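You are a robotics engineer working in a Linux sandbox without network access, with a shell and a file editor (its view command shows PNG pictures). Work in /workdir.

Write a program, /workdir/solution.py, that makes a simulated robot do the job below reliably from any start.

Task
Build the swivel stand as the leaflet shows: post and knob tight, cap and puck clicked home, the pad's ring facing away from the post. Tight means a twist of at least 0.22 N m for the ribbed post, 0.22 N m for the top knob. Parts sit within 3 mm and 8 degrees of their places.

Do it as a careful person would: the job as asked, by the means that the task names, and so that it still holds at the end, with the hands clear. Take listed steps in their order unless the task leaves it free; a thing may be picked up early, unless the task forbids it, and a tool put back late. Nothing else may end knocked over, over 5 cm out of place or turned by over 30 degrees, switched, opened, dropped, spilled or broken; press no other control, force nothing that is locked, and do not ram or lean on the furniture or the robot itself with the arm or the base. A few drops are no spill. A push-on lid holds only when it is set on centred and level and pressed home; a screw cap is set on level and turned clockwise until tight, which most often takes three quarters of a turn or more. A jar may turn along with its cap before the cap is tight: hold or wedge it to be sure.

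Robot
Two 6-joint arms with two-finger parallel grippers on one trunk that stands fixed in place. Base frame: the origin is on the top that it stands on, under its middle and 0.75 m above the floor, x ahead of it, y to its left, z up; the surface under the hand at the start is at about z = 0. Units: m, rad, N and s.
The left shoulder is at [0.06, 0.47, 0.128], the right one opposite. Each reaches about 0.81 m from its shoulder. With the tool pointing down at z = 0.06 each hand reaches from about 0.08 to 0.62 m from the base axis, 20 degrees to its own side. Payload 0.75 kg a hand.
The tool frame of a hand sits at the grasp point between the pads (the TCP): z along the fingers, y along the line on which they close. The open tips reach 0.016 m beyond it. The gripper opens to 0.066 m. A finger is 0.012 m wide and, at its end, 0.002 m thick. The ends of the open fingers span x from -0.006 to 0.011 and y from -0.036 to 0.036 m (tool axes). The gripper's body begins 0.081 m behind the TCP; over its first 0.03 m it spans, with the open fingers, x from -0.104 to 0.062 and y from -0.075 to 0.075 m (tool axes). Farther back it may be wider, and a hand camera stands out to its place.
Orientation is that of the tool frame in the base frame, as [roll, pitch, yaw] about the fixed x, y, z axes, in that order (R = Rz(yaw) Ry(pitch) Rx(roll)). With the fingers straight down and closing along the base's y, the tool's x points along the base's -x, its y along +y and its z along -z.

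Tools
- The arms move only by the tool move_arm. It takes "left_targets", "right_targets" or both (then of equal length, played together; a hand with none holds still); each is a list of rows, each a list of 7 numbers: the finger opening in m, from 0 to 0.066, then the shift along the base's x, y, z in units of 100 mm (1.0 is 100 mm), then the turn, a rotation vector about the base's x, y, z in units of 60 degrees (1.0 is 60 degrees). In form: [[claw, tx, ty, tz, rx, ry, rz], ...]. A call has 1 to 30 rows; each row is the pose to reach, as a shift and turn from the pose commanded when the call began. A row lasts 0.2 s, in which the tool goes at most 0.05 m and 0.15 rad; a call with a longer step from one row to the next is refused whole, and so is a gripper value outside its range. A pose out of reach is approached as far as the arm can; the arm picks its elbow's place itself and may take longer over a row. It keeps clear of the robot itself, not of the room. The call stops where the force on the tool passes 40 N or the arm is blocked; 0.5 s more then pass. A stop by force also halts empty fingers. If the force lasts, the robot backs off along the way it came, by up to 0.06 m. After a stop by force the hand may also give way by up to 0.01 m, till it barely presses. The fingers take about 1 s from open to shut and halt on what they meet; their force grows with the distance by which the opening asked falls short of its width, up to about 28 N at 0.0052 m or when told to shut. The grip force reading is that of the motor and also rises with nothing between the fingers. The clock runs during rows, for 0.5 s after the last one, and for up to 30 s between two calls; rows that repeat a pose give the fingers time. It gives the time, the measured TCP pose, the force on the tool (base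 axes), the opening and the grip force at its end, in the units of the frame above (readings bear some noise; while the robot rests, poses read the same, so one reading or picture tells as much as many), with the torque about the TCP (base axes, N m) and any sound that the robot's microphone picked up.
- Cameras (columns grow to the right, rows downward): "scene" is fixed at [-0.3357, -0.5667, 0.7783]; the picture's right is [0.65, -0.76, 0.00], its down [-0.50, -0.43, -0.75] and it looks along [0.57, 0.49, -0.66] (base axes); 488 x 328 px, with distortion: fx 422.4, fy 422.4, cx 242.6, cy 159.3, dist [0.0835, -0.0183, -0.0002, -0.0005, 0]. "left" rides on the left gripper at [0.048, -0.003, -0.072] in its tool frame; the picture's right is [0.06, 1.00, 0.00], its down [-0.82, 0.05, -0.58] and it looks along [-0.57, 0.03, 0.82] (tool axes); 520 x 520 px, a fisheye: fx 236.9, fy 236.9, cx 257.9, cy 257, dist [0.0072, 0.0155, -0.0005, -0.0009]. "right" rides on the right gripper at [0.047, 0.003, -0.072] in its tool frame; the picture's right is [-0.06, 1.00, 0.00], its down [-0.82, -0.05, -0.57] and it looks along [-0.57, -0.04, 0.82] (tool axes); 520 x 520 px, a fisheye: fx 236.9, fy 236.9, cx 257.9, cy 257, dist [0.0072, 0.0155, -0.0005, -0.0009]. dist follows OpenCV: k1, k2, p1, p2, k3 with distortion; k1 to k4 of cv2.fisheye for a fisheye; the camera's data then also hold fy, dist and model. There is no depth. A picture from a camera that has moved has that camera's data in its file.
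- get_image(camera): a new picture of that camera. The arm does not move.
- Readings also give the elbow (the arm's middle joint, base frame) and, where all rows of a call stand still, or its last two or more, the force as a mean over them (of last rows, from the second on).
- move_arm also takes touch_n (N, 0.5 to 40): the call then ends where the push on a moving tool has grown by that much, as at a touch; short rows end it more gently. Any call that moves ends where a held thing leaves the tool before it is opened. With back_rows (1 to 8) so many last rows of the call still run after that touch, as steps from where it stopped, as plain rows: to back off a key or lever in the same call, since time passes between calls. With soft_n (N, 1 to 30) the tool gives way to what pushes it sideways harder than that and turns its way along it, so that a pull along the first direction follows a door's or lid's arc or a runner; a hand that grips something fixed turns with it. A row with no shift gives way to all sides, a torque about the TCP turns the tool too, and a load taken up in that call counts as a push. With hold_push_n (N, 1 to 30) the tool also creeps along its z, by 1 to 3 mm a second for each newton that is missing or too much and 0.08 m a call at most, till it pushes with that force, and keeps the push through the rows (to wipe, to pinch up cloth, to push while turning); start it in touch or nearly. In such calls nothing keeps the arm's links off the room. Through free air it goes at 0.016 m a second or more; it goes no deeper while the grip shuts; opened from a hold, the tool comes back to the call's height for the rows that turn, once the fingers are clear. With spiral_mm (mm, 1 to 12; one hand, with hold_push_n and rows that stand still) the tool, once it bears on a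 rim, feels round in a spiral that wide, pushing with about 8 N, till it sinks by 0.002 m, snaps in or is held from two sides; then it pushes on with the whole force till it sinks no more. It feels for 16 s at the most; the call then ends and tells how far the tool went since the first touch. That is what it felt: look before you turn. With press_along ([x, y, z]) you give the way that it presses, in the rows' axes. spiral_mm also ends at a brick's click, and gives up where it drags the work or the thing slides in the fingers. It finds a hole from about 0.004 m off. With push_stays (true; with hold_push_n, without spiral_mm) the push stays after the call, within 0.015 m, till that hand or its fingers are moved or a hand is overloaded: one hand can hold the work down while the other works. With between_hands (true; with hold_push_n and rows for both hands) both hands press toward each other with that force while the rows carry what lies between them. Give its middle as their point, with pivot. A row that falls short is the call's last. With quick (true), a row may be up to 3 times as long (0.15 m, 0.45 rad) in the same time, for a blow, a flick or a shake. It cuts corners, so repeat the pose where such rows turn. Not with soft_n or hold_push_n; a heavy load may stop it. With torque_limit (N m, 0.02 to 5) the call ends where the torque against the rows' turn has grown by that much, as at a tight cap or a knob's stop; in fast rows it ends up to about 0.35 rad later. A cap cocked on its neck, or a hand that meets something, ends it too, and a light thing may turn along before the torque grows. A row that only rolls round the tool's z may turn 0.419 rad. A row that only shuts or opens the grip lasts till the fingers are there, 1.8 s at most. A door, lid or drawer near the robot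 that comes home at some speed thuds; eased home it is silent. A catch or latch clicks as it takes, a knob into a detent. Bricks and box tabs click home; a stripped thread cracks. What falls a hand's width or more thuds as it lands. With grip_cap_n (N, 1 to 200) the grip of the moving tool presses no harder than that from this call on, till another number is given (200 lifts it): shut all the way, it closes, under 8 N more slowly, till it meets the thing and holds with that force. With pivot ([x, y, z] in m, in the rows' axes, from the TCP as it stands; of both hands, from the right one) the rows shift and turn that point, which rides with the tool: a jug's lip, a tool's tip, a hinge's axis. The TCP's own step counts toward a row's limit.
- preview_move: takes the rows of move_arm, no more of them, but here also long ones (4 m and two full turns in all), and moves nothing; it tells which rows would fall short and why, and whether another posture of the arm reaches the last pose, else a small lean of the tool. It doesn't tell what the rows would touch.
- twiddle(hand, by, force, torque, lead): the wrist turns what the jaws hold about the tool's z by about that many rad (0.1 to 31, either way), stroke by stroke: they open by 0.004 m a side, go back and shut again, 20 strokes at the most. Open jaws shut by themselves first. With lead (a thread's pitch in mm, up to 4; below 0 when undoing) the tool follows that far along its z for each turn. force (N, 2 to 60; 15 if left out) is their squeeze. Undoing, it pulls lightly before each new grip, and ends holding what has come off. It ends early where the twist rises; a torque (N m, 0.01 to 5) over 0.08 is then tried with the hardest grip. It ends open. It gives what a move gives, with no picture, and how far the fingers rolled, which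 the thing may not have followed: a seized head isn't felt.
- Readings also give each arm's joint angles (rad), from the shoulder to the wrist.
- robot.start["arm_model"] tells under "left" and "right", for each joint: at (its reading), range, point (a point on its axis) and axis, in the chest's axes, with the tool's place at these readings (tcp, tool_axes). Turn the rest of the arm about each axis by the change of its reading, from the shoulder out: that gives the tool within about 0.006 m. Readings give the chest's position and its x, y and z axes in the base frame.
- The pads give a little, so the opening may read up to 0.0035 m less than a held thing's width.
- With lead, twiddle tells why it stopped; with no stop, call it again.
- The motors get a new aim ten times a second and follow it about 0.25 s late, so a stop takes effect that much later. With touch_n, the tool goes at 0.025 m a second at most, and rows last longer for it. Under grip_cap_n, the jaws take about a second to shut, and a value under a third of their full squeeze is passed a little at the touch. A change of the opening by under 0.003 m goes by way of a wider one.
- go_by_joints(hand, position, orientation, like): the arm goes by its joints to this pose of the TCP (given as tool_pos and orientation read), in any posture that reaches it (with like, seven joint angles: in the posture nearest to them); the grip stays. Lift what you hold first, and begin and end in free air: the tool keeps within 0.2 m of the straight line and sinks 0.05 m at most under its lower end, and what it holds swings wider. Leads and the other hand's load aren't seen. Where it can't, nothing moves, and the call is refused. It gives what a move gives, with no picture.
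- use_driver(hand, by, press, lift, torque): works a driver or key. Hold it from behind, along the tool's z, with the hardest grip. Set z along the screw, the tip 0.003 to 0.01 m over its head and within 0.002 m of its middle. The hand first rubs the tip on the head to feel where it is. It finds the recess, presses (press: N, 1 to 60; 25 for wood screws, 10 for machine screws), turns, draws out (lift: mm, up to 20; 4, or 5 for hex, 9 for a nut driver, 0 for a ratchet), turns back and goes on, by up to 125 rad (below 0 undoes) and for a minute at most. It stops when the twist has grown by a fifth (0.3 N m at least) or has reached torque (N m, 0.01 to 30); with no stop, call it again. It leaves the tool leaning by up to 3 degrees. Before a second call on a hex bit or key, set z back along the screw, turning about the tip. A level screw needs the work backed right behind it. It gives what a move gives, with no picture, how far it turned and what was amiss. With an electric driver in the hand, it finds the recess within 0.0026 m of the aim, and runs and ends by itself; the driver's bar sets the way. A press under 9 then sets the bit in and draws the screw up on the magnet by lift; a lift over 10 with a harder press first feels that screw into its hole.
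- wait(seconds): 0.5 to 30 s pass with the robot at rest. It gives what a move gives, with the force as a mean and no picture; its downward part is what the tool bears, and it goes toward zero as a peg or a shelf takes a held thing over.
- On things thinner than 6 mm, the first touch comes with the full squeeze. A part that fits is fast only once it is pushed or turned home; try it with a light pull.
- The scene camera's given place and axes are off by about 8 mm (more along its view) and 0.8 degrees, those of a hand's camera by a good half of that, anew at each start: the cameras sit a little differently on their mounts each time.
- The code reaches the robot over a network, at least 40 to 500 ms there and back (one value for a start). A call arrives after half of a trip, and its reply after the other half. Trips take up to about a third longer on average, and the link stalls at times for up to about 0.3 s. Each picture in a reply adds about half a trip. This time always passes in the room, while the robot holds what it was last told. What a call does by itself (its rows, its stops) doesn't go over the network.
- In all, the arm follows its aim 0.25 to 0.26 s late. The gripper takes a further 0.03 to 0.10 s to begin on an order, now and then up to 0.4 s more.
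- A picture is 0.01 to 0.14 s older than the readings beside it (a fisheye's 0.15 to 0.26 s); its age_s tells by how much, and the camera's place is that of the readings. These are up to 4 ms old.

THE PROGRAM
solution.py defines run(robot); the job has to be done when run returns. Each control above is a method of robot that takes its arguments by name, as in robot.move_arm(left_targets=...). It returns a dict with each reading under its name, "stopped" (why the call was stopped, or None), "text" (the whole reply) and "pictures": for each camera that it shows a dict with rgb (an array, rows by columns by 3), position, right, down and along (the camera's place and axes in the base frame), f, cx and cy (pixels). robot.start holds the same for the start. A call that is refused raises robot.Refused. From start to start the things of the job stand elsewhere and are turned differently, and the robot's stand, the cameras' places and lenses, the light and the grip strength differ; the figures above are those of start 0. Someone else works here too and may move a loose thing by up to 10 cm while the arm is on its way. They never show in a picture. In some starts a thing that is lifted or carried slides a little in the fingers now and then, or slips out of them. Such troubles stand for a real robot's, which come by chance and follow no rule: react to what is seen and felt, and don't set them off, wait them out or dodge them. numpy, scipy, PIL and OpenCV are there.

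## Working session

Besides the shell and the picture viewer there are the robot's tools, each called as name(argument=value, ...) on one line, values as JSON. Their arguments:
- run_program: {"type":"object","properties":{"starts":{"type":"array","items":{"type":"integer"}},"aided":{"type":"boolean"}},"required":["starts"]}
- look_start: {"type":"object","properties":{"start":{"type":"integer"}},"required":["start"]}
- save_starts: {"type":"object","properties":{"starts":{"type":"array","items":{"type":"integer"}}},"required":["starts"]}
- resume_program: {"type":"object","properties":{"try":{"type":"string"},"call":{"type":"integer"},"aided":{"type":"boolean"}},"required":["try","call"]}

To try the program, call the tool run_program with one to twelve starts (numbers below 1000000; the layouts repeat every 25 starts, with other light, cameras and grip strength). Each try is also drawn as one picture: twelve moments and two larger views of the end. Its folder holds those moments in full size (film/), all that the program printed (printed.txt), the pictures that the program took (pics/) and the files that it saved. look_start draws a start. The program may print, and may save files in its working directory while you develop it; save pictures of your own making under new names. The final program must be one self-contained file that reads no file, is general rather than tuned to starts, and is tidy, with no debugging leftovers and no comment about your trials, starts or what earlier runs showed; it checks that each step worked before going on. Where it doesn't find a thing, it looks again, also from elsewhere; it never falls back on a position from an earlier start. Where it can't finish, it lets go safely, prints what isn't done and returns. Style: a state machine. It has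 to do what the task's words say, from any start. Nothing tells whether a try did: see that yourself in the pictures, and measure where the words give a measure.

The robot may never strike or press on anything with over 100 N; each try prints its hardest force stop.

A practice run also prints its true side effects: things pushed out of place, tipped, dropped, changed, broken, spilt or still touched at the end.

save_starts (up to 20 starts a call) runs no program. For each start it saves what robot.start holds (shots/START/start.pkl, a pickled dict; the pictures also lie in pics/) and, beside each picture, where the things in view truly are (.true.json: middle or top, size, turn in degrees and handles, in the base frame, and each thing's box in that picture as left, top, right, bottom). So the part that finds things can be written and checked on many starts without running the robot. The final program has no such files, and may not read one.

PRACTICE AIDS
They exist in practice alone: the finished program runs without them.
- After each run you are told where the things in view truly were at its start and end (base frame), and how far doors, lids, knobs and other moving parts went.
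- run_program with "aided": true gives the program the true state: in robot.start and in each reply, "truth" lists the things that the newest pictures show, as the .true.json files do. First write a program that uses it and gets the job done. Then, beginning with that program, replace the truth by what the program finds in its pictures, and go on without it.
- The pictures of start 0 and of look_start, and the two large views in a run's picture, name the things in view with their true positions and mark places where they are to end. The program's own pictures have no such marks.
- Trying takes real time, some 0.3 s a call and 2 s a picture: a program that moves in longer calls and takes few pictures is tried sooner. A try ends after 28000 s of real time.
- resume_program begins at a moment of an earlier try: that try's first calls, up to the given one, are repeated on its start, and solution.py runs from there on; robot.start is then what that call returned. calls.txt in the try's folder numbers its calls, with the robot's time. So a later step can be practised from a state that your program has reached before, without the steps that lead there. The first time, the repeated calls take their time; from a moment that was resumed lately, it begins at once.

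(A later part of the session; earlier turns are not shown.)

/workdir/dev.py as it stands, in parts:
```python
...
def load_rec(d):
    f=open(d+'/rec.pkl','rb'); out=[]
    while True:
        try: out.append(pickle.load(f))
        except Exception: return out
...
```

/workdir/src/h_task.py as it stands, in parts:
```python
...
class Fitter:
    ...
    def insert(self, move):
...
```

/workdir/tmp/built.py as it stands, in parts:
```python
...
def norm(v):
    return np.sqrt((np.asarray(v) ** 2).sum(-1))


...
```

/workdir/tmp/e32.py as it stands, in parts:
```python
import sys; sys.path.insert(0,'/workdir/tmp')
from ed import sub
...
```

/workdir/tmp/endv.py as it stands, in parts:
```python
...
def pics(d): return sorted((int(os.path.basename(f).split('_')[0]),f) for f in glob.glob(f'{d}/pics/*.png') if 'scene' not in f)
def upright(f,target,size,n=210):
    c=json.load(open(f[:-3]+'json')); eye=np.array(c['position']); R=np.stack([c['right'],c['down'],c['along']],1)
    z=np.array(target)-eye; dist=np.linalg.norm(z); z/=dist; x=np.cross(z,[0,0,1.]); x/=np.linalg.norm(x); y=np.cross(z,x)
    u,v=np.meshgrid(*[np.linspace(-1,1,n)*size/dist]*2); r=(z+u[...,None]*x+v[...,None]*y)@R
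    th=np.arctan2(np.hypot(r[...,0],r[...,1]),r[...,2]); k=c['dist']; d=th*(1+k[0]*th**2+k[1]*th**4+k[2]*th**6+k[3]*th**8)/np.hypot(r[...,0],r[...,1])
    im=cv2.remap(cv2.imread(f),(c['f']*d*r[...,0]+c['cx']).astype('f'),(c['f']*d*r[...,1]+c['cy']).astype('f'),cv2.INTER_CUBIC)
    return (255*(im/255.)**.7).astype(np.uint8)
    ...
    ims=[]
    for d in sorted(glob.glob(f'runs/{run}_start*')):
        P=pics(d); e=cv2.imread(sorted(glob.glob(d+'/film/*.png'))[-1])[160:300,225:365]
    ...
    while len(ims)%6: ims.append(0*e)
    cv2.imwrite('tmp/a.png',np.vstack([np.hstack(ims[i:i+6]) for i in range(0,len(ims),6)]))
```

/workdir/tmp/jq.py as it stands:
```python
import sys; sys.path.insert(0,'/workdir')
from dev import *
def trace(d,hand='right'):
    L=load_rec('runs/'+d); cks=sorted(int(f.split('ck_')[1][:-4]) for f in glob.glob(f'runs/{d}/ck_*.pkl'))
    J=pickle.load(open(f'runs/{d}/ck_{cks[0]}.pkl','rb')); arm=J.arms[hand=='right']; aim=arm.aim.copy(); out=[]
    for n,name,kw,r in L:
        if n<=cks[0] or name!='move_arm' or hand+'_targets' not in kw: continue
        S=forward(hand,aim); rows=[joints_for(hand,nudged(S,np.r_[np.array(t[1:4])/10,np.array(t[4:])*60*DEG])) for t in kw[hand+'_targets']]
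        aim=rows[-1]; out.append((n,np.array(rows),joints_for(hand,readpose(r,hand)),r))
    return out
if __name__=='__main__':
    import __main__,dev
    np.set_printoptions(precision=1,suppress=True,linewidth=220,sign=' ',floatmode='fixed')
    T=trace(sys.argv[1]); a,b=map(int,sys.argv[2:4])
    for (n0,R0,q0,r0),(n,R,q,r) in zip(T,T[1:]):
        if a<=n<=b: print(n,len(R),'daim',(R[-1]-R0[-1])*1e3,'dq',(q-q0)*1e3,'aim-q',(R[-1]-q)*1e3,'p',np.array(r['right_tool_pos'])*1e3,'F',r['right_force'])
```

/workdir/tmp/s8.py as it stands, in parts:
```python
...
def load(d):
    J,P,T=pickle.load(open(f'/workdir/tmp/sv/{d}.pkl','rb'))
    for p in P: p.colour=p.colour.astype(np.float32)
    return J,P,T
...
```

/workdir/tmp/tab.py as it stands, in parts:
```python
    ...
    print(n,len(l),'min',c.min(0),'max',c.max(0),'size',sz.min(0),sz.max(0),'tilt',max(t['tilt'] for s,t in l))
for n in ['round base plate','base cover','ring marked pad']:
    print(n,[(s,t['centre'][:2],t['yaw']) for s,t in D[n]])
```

```bash
cd /workdir && export OPENBLAS_NUM_THREADS=1 && sed -i "s/T=trace(sys.argv\[1\]); a,b/h=(sys.argv+['right'])[4]; T=trace(sys.argv[1],h); a,b/; s/r\['right_tool_pos'\]/r[h+'_tool_pos']/; s/r\['right_force'\]/r[h+'_force']/" tmp/jq.py && python tmp/jq.py 023_start120 73 85 left; python tmp/jq.py 020_start5 690 726; python - <<'EOF'
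import sys; sys.path.insert(0,'/workdir')
from dev import *
L=load_rec('runs/020_start5')
print([r['text'] for n,name,kw,r in L if n==698][0])
EOF
```

```text
74 8 daim [-121.2  116.5 -377.6   -8.1  275.2  -98.4] dq [-124.3  118.8 -369.4   -8.7  274.3 -104.2] aim-q [  5.4 -28.8  -9.8  -1.2   0.6   1.8] p [ 201.7   23.2   95.7] F [0.1, -1.0, -1.7]
78 9 daim [   1.6   58.5   88.1    2.3 -160.9    1.0] dq [   1.8   54.4   87.6    2.9 -157.9    4.5] aim-q [  5.2 -24.7  -9.3  -1.8  -2.5  -1.7] p [ 200.7   20.6   45.3] F [-0.8, 1.9, -1.4]
81 4 daim [-0.0  0.0  0.0 -0.7 -5.0 -2.5] dq [  0.2  -0.8   1.1  -5.3 -11.6  -3.3] aim-q [  5.0 -23.9 -10.5   2.8   4.1  -0.8] p [ 202.1   18.9   45.4] F [0.0, -0.7, -0.5]
82 4 daim [ 0.0 -0.0 -0.0  1.5  1.1  0.0] dq [-0.0  0.4 -1.2  6.5  5.0  1.2] aim-q [  5.0 -24.3  -9.2  -2.2   0.2  -1.9] p [ 200.8   19.2   45.5] F [0.0, 0.5, -0.8]
83 4 daim [-0.0 -0.0 -0.0 -1.0  1.3  0.3] dq [-0.3  0.5 -0.9  1.1  2.4 -2.8] aim-q [  5.4 -24.8  -8.3  -4.3  -0.8   1.2] p [ 200.7   19.4   45.5] F [0.1, 1.7, -0.8]
84 6 daim [-0.0 26.3  0.4  0.1 -0.2 -0.1] dq [ 5.1 12.9 -1.6 -1.4 -4.2  2.8] aim-q [  0.2 -11.4  -6.3  -2.8   3.2  -1.7] p [ 198.7   18.5   39.9] F [-1.4, 1.1, 3.9]
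85 5 daim [-0.0 15.1  0.2  0.1 -0.1 -0.0] dq [-0.0 -1.2  2.1  0.0 -2.9  0.0] aim-q [ 0.2  5.0 -8.2 -2.8  6.0 -1.8] p [ 198.7   18.5   39.9] F [1.2, -2.4, 2.8]
690 8 daim [ -0.5 -64.6 -41.8   3.7  92.1  -4.6] dq [  0.6 -58.3 -40.9   1.0  91.5   1.0] aim-q [ -0.3 -11.3 -10.1  -0.3   3.0  -0.7] p [ 256.6 -159.8   72.3] F [1.3, 2.2, 1.1]
692 19 daim [ 452.7   98.7 -543.7  -47.4  401.9 -983.2] dq [ 453.4  106.8 -544.7  -49.7  407.9 -981.2] aim-q [ -1.0 -19.5  -9.1   2.1  -3.1  -2.7] p [119.3 -33.7 185.0] F [0.6, -2.9, -1.2]
694 6 daim [ -0.5  -4.7  31.1   0.5 -38.8  -2.7] dq [ -1.3  -7.3  37.0   5.9 -44.7  -3.5] aim-q [ -0.1 -16.9 -15.1  -3.3   2.8  -1.9] p [118.8 -33.4 177.3] F [-0.6, -1.7, -2.3]
696 4 daim [  0.0  -0.0 -13.3  -1.9  15.4  -6.5] dq [  0.3  -0.9 -14.0  -7.6  17.3  -2.0] aim-q [ -0.4 -16.0 -14.3   2.4   1.0  -6.4] p [120.1 -33.9 181.8] F [-0.2, -1.2, -0.8]
697 4 daim [ 0.0  0.0 -0.0  0.7 -2.1 -1.4] dq [ 0.3  0.6 -1.2 -0.0  0.6  0.3] aim-q [ -0.7 -16.6 -13.1   3.2  -1.7  -8.2] p [120.0 -33.7 181.9] F [0.7, -1.6, -2.3]
698 7 daim [ 0.0 47.9 -0.0 -0.0  0.0 -0.0] dq [ 2.0 40.9 -1.8  2.4 -0.9 -4.0] aim-q [ -2.8  -9.6 -11.3   0.8  -0.8  -4.1] p [119.0 -31.1 164.4] F [0.4, -5.2, 0.0]
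700 6 daim [ -6.8 -21.3  44.1   7.1 -43.6 -19.6] dq [ -3.1  -2.7  26.3   6.0 -35.1 -14.0] aim-q [ -6.6 -28.2   6.5   1.9  -9.3  -9.7] p [119.3 -30.5 157.9] F [0.4, 6.0, 3.5]
701 2 daim [  6.0  10.0 -19.5  -0.2   8.8   4.0] dq [ 0.0  0.0 -0.3 -0.3 -1.7  0.0] aim-q [ -0.6 -18.2 -12.7   2.0   1.2  -5.8] p [119.4 -30.1 158.0] F [0.1, 1.4, 1.0]
702 2 daim [ 0.0  0.0 -0.0  0.0  0.0  0.0] dq [-0.1 -0.0 -0.3  0.5  2.5 -4.1] aim-q [ -0.5 -18.2 -12.4   1.5  -1.3  -1.6] p [119.3 -30.5 158.1] F [-1.1, -1.0, -2.4]
703 8 daim [  0.0 -10.9 -89.0   0.6  99.9  -7.5] dq [  0.3  -7.8 -92.3   3.4  94.8  -7.4] aim-q [ -0.8 -21.3  -9.1  -1.2   3.8  -1.7] p [118.7 -28.6 189.1] F [1.5, 4.8, 1.0]
705 16 daim [-1086.7  -225.6   394.6    33.8  -141.8 -1298.2] dq [-1083.4  -231.6   394.1    32.5  -136.4 -1300.5] aim-q [ -4.1 -15.3  -8.7   0.1  -1.7   0.5] p [ 402.0 -335.4  164.6] F [-1.0, 0.5, -1.0]
707 8 daim [  -3.5   21.0   79.0   -1.5 -113.9  -10.1] dq [  -5.8   20.7   79.7   -1.7 -119.1  -11.4] aim-q [ -1.7 -15.0  -9.4   0.3   3.5   1.9] p [ 405.1 -337.4  134.1] F [2.1, 0.7, 0.7]
708 4 daim [ 0.0  0.0  0.0  4.4  2.3 -2.9] dq [ 1.0  0.9 -1.1  2.9  4.3  2.0] aim-q [ -2.7 -15.9  -8.3   1.9   1.5  -3.0] p [ 404.3 -336.7  134.1] F [0.3, 0.6, 0.3]
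709 5 daim [ 0.0 28.1 -0.0 -0.0  0.0  0.0] dq [-0.9 15.6  1.7  3.2 -3.1 -1.1] aim-q [-1.8 -3.4 -9.9 -1.3  4.5 -1.9] p [ 404.4 -336.4  127.9] F [-1.9, 1.0, 0.7]
710 2 daim [-0.0 -0.0  0.0 -0.0  0.0  0.0] dq [ 0.0  0.1  0.2  0.0 -0.3 -0.0] aim-q [ -1.8  -3.5 -10.2  -1.3   4.8  -1.9] p [ 404.4 -336.4  127.8] F [-0.9, 0.5, 2.5]
711 8 daim [ -0.8 -42.3 -80.2   2.0 108.7   2.2] dq [ -0.8 -30.2 -79.2   1.6 110.4  -2.0] aim-q [ -1.9 -15.7 -11.2  -0.9   3.1   2.3] p [ 403.9 -336.1  161.7] F [1.7, 1.1, -1.3]
713 21 daim [1102.6  236.5 -757.5  -68.4  498.1 2897.9] dq [1097.6  234.8 -754.8  -66.0  505.2 2898.5] aim-q [  3.1 -13.9 -13.8  -3.2  -4.0   1.7] p [119.0 -41.7 290.8] F [-0.5, -7.7, -5.2]
717 4 daim [  0.0  13.7 -15.5  11.0   0.0  12.4] dq [  1.1  13.0 -12.2   6.4  -4.9   9.0] aim-q [  2.0 -13.2 -17.2   1.4   0.9   5.0] p [117.9 -37.1 288.8] F [-0.6, -6.6, -5.5]
718 6 daim [  0.8 -33.4  76.9   1.5 -60.3   5.1] dq [ -0.4 -27.0  72.9   3.6 -57.9  11.1] aim-q [  3.2 -19.7 -13.2  -0.7  -1.6  -1.0] p [117.2 -38.2 279.4] F [-0.6, -2.7, -3.8]
719 4 daim [ 0.0  0.0  0.0  0.0  3.0 -3.1] dq [ 1.3  0.2 -0.9 -1.0  0.9 -0.9] aim-q [  1.9 -19.8 -12.3   0.2   0.5  -3.2] p [116.8 -38.2 279.6] F [1.3, 1.4, 0.0]
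722 4 daim [ 0.0  0.0  0.0 -0.1 -1.1  0.0] dq [ 0.3  0.6 -1.5 -0.0  1.0  0.3] aim-q [  1.6 -20.4 -10.8   0.1  -1.6  -3.5] p [116.7 -38.1 279.8] F [0.6, 3.1, 1.1]
723 7 daim [ 0.0 41.7  0.0 -0.0  0.0  0.0] dq [-0.6 23.1  1.5  2.0 -6.6 -2.6] aim-q [  2.3  -1.9 -12.2  -1.9   5.1  -0.8] p [117.2 -33.6 269.3] F [0.1, -0.5, 2.0]
726 7 daim [  3.8 -56.2 114.1  -3.8 -91.9  10.1] dq [  2.2 -30.4 101.3  -4.0 -81.4   0.6] aim-q [  3.8 -27.6   0.6  -1.7  -5.4   8.6] p [116.7 -35.6 252.7] F [1.7, 7.7, 4.2]
clock: 1070.2
left_tool_pos: [0.3247, 0.4674, 0.2426]
left_orientation: [-3.086, -0.013, -3.096]
left_force: [1.2, 0.3, -0.9]
left_torque: [-0.01, -0.01, -0.01]
left_grip_width: 0.029
left_grasp_force: 0.0
left_joint angles: [-0.033, -0.304, 0.0, 1.841, 0.056, 1.616, 0.016]
left_elbow: [0.027, 0.469, 0.4322]
right_tool_pos: [0.119, -0.0311, 0.1644]
right_orientation: [3.114, 0.031, -1.873]
right_force: [0.4, -5.2, 0.0]
right_torque: [0.04, 0.04, 0.04]
right_grip_width: 0.0309
right_grasp_force: 32.8
right_joint angles: [1.428, 0.272, 0.0, 1.424, 0.024, 1.41, 0.154]
right_elbow: [0.08, -0.334, 0.4008]
right joints allow a turn about the tool's z of: [2.793, -3.142]
chest position: [0.0001, -0.0, 0.128]
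chest axes: [[1.0, 0.0, 0.0], [0.0, 1.0, 0.0], [0.0, 0.0, 1.0]]
heard: pop
```

```bash
cd /workdir && export OPENBLAS_NUM_THREADS=1 && cat > tmp/slugv.py <<'EOF'
import sys; sys.path.insert(0,'/workdir/tmp')
from endv import *
ims=[]
for d in sorted(glob.glob(f'runs/{run}_start*')):
    st=int(d.split('start')[1]); T=json.load(open(f'shots/{st%25}/pics/000_scene.true.json'))['things']
    cover=np.array(next(t['centre'] for t in T if t['name']=='base cover')); P=pics(d)
    C=[json.load(open(f[:-3]+'json')) for n,f in P]; E=np.array([c['position'] for c in C])
    pairs=[i for i in range(1,len(P)) if P[i][0]==P[i-1][0]+1 and P[i][1][-7]!=P[i-1][1][-7]]
    k=next(i for i in range(pairs[12],len(P)) if np.linalg.norm(E[i,:2]-cover[:2])<0.085 and E[i,2]<0.16 and i not in pairs and i+1 not in pairs)
    j=max(i for i in pairs if i<k); near=min((j,j-1),key=lambda i:np.linalg.norm(E[i,:2]-(0.21,-0.01))); far=2*j-1-near
    A=np.array(C[near]['along']); t=E[near]+A*(0.02-E[near,2])/A[2]
    for i in (near,far):
        im=upright(P[i][1],t,0.085); cv2.putText(im,f'{st} {P[i][0]}',(3,15),0,.5,(0,0,255)); ims.append(im)
while len(ims)%6: ims.append(0*im)
cv2.imwrite('tmp/a.png',np.vstack([np.hstack(ims[i:i+6]) for i in range(0,len(ims),6)]))
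EOF
python tmp/slugv.py 034
```

```text
(no output)
```

View /workdir/tmp/a.png

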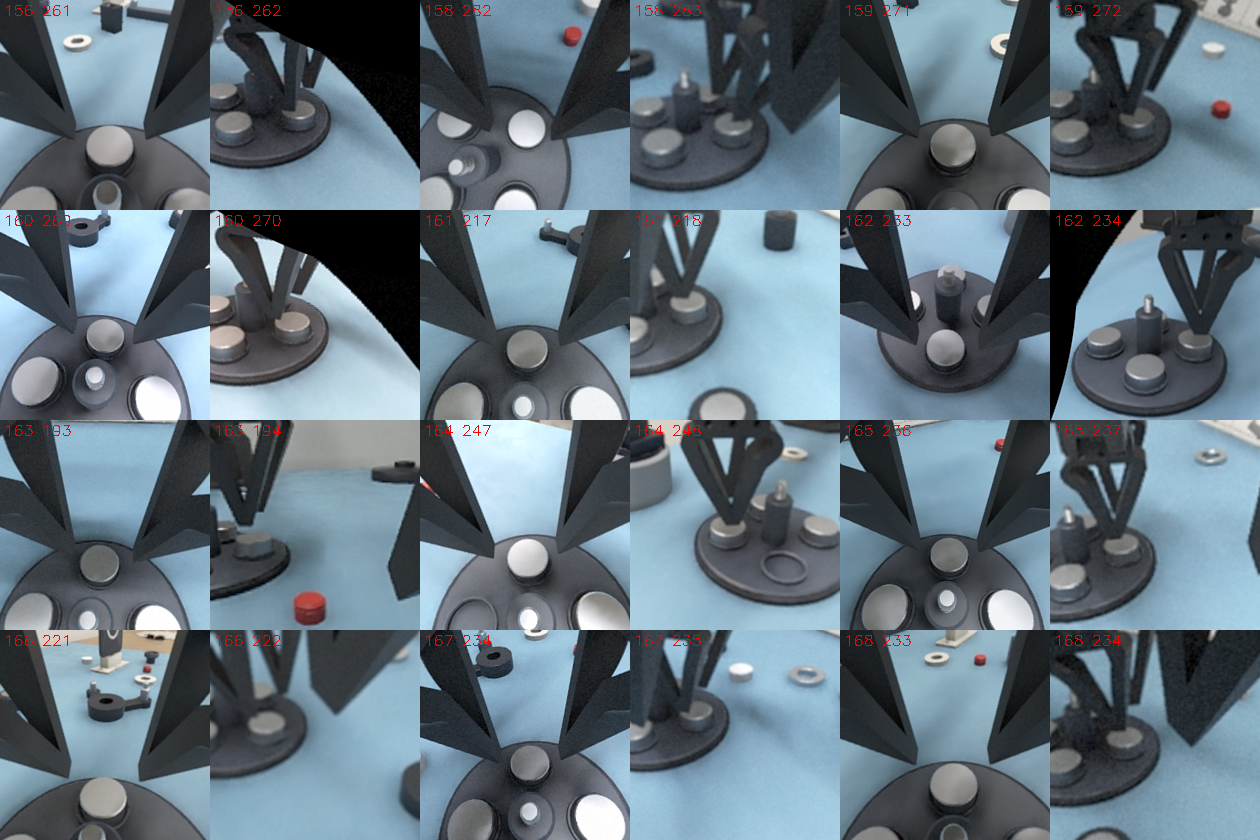

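```bash
cd /workdir && export OPENBLAS_NUM_THREADS=1 && cat > tmp/slugv.py <<'EOF'
import sys; sys.path.insert(0,'/workdir/tmp')
from endv import *
ims=[]; END=eval(sys.argv[2])
for d,end in zip(sorted(glob.glob(f'runs/{run}_start*')),END):
    st=int(d.split('start')[1]); T=json.load(open(f'shots/{st%25}/pics/000_scene.true.json'))['things']
    at=lambda name:np.array(next(t['centre'] for t in T if t['name']==name)); P=pics(d)
    C=[json.load(open(f[:-3]+'json')) for n,f in P]; E=np.array([c['position'] for c in C]); A=np.array([c['along'] for c in C]); G=E+A*((0.03-E[:,2])/A[:,2])[:,None]
    pairs=[i for i in range(1,len(P)) if P[i][0]==P[i-1][0]+1 and P[i][1][-7]!=P[i-1][1][-7]]
    k=next(i for i in range(pairs[12],len(P)) if np.linalg.norm(G[i,:2]-at('base cover')[:2])<0.06 and E[i,2]<0.16 and i not in pairs and i+1 not in pairs)
    j=max(i for i in pairs if i<k); near=min((j,j-1),key=lambda i:np.linalg.norm(E[i,:2]-end)); far=2*j-1-near
    j=min(i for i in pairs if i>k); far2=max((j,j-1),key=lambda i:np.linalg.norm(E[i,:2]-end))
    for i in (far,far2):
        im=upright(P[i][1],(*end,0.025),0.09); cv2.putText(im,f'{st} {P[i][0]}',(3,15),0,.5,(0,0,255)); ims.append(im)
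while len(ims)%6: ims.append(0*im)
cv2.imwrite('tmp/a.png',np.vstack([np.hstack(ims[i:i+6]) for i in range(0,len(ims),6)]))
EOF
python tmp/slugv.py 034 "[(.226,-.015),(.205,-.018),(.21,-.011),(.2,-.004),(.192,-.002),(.209,-.024),(.19,.0),(.19,.0),(.211,-.025),(.201,-.002),(.198,-.018),(.234,-.015)]"
```

```text
(no output)
```

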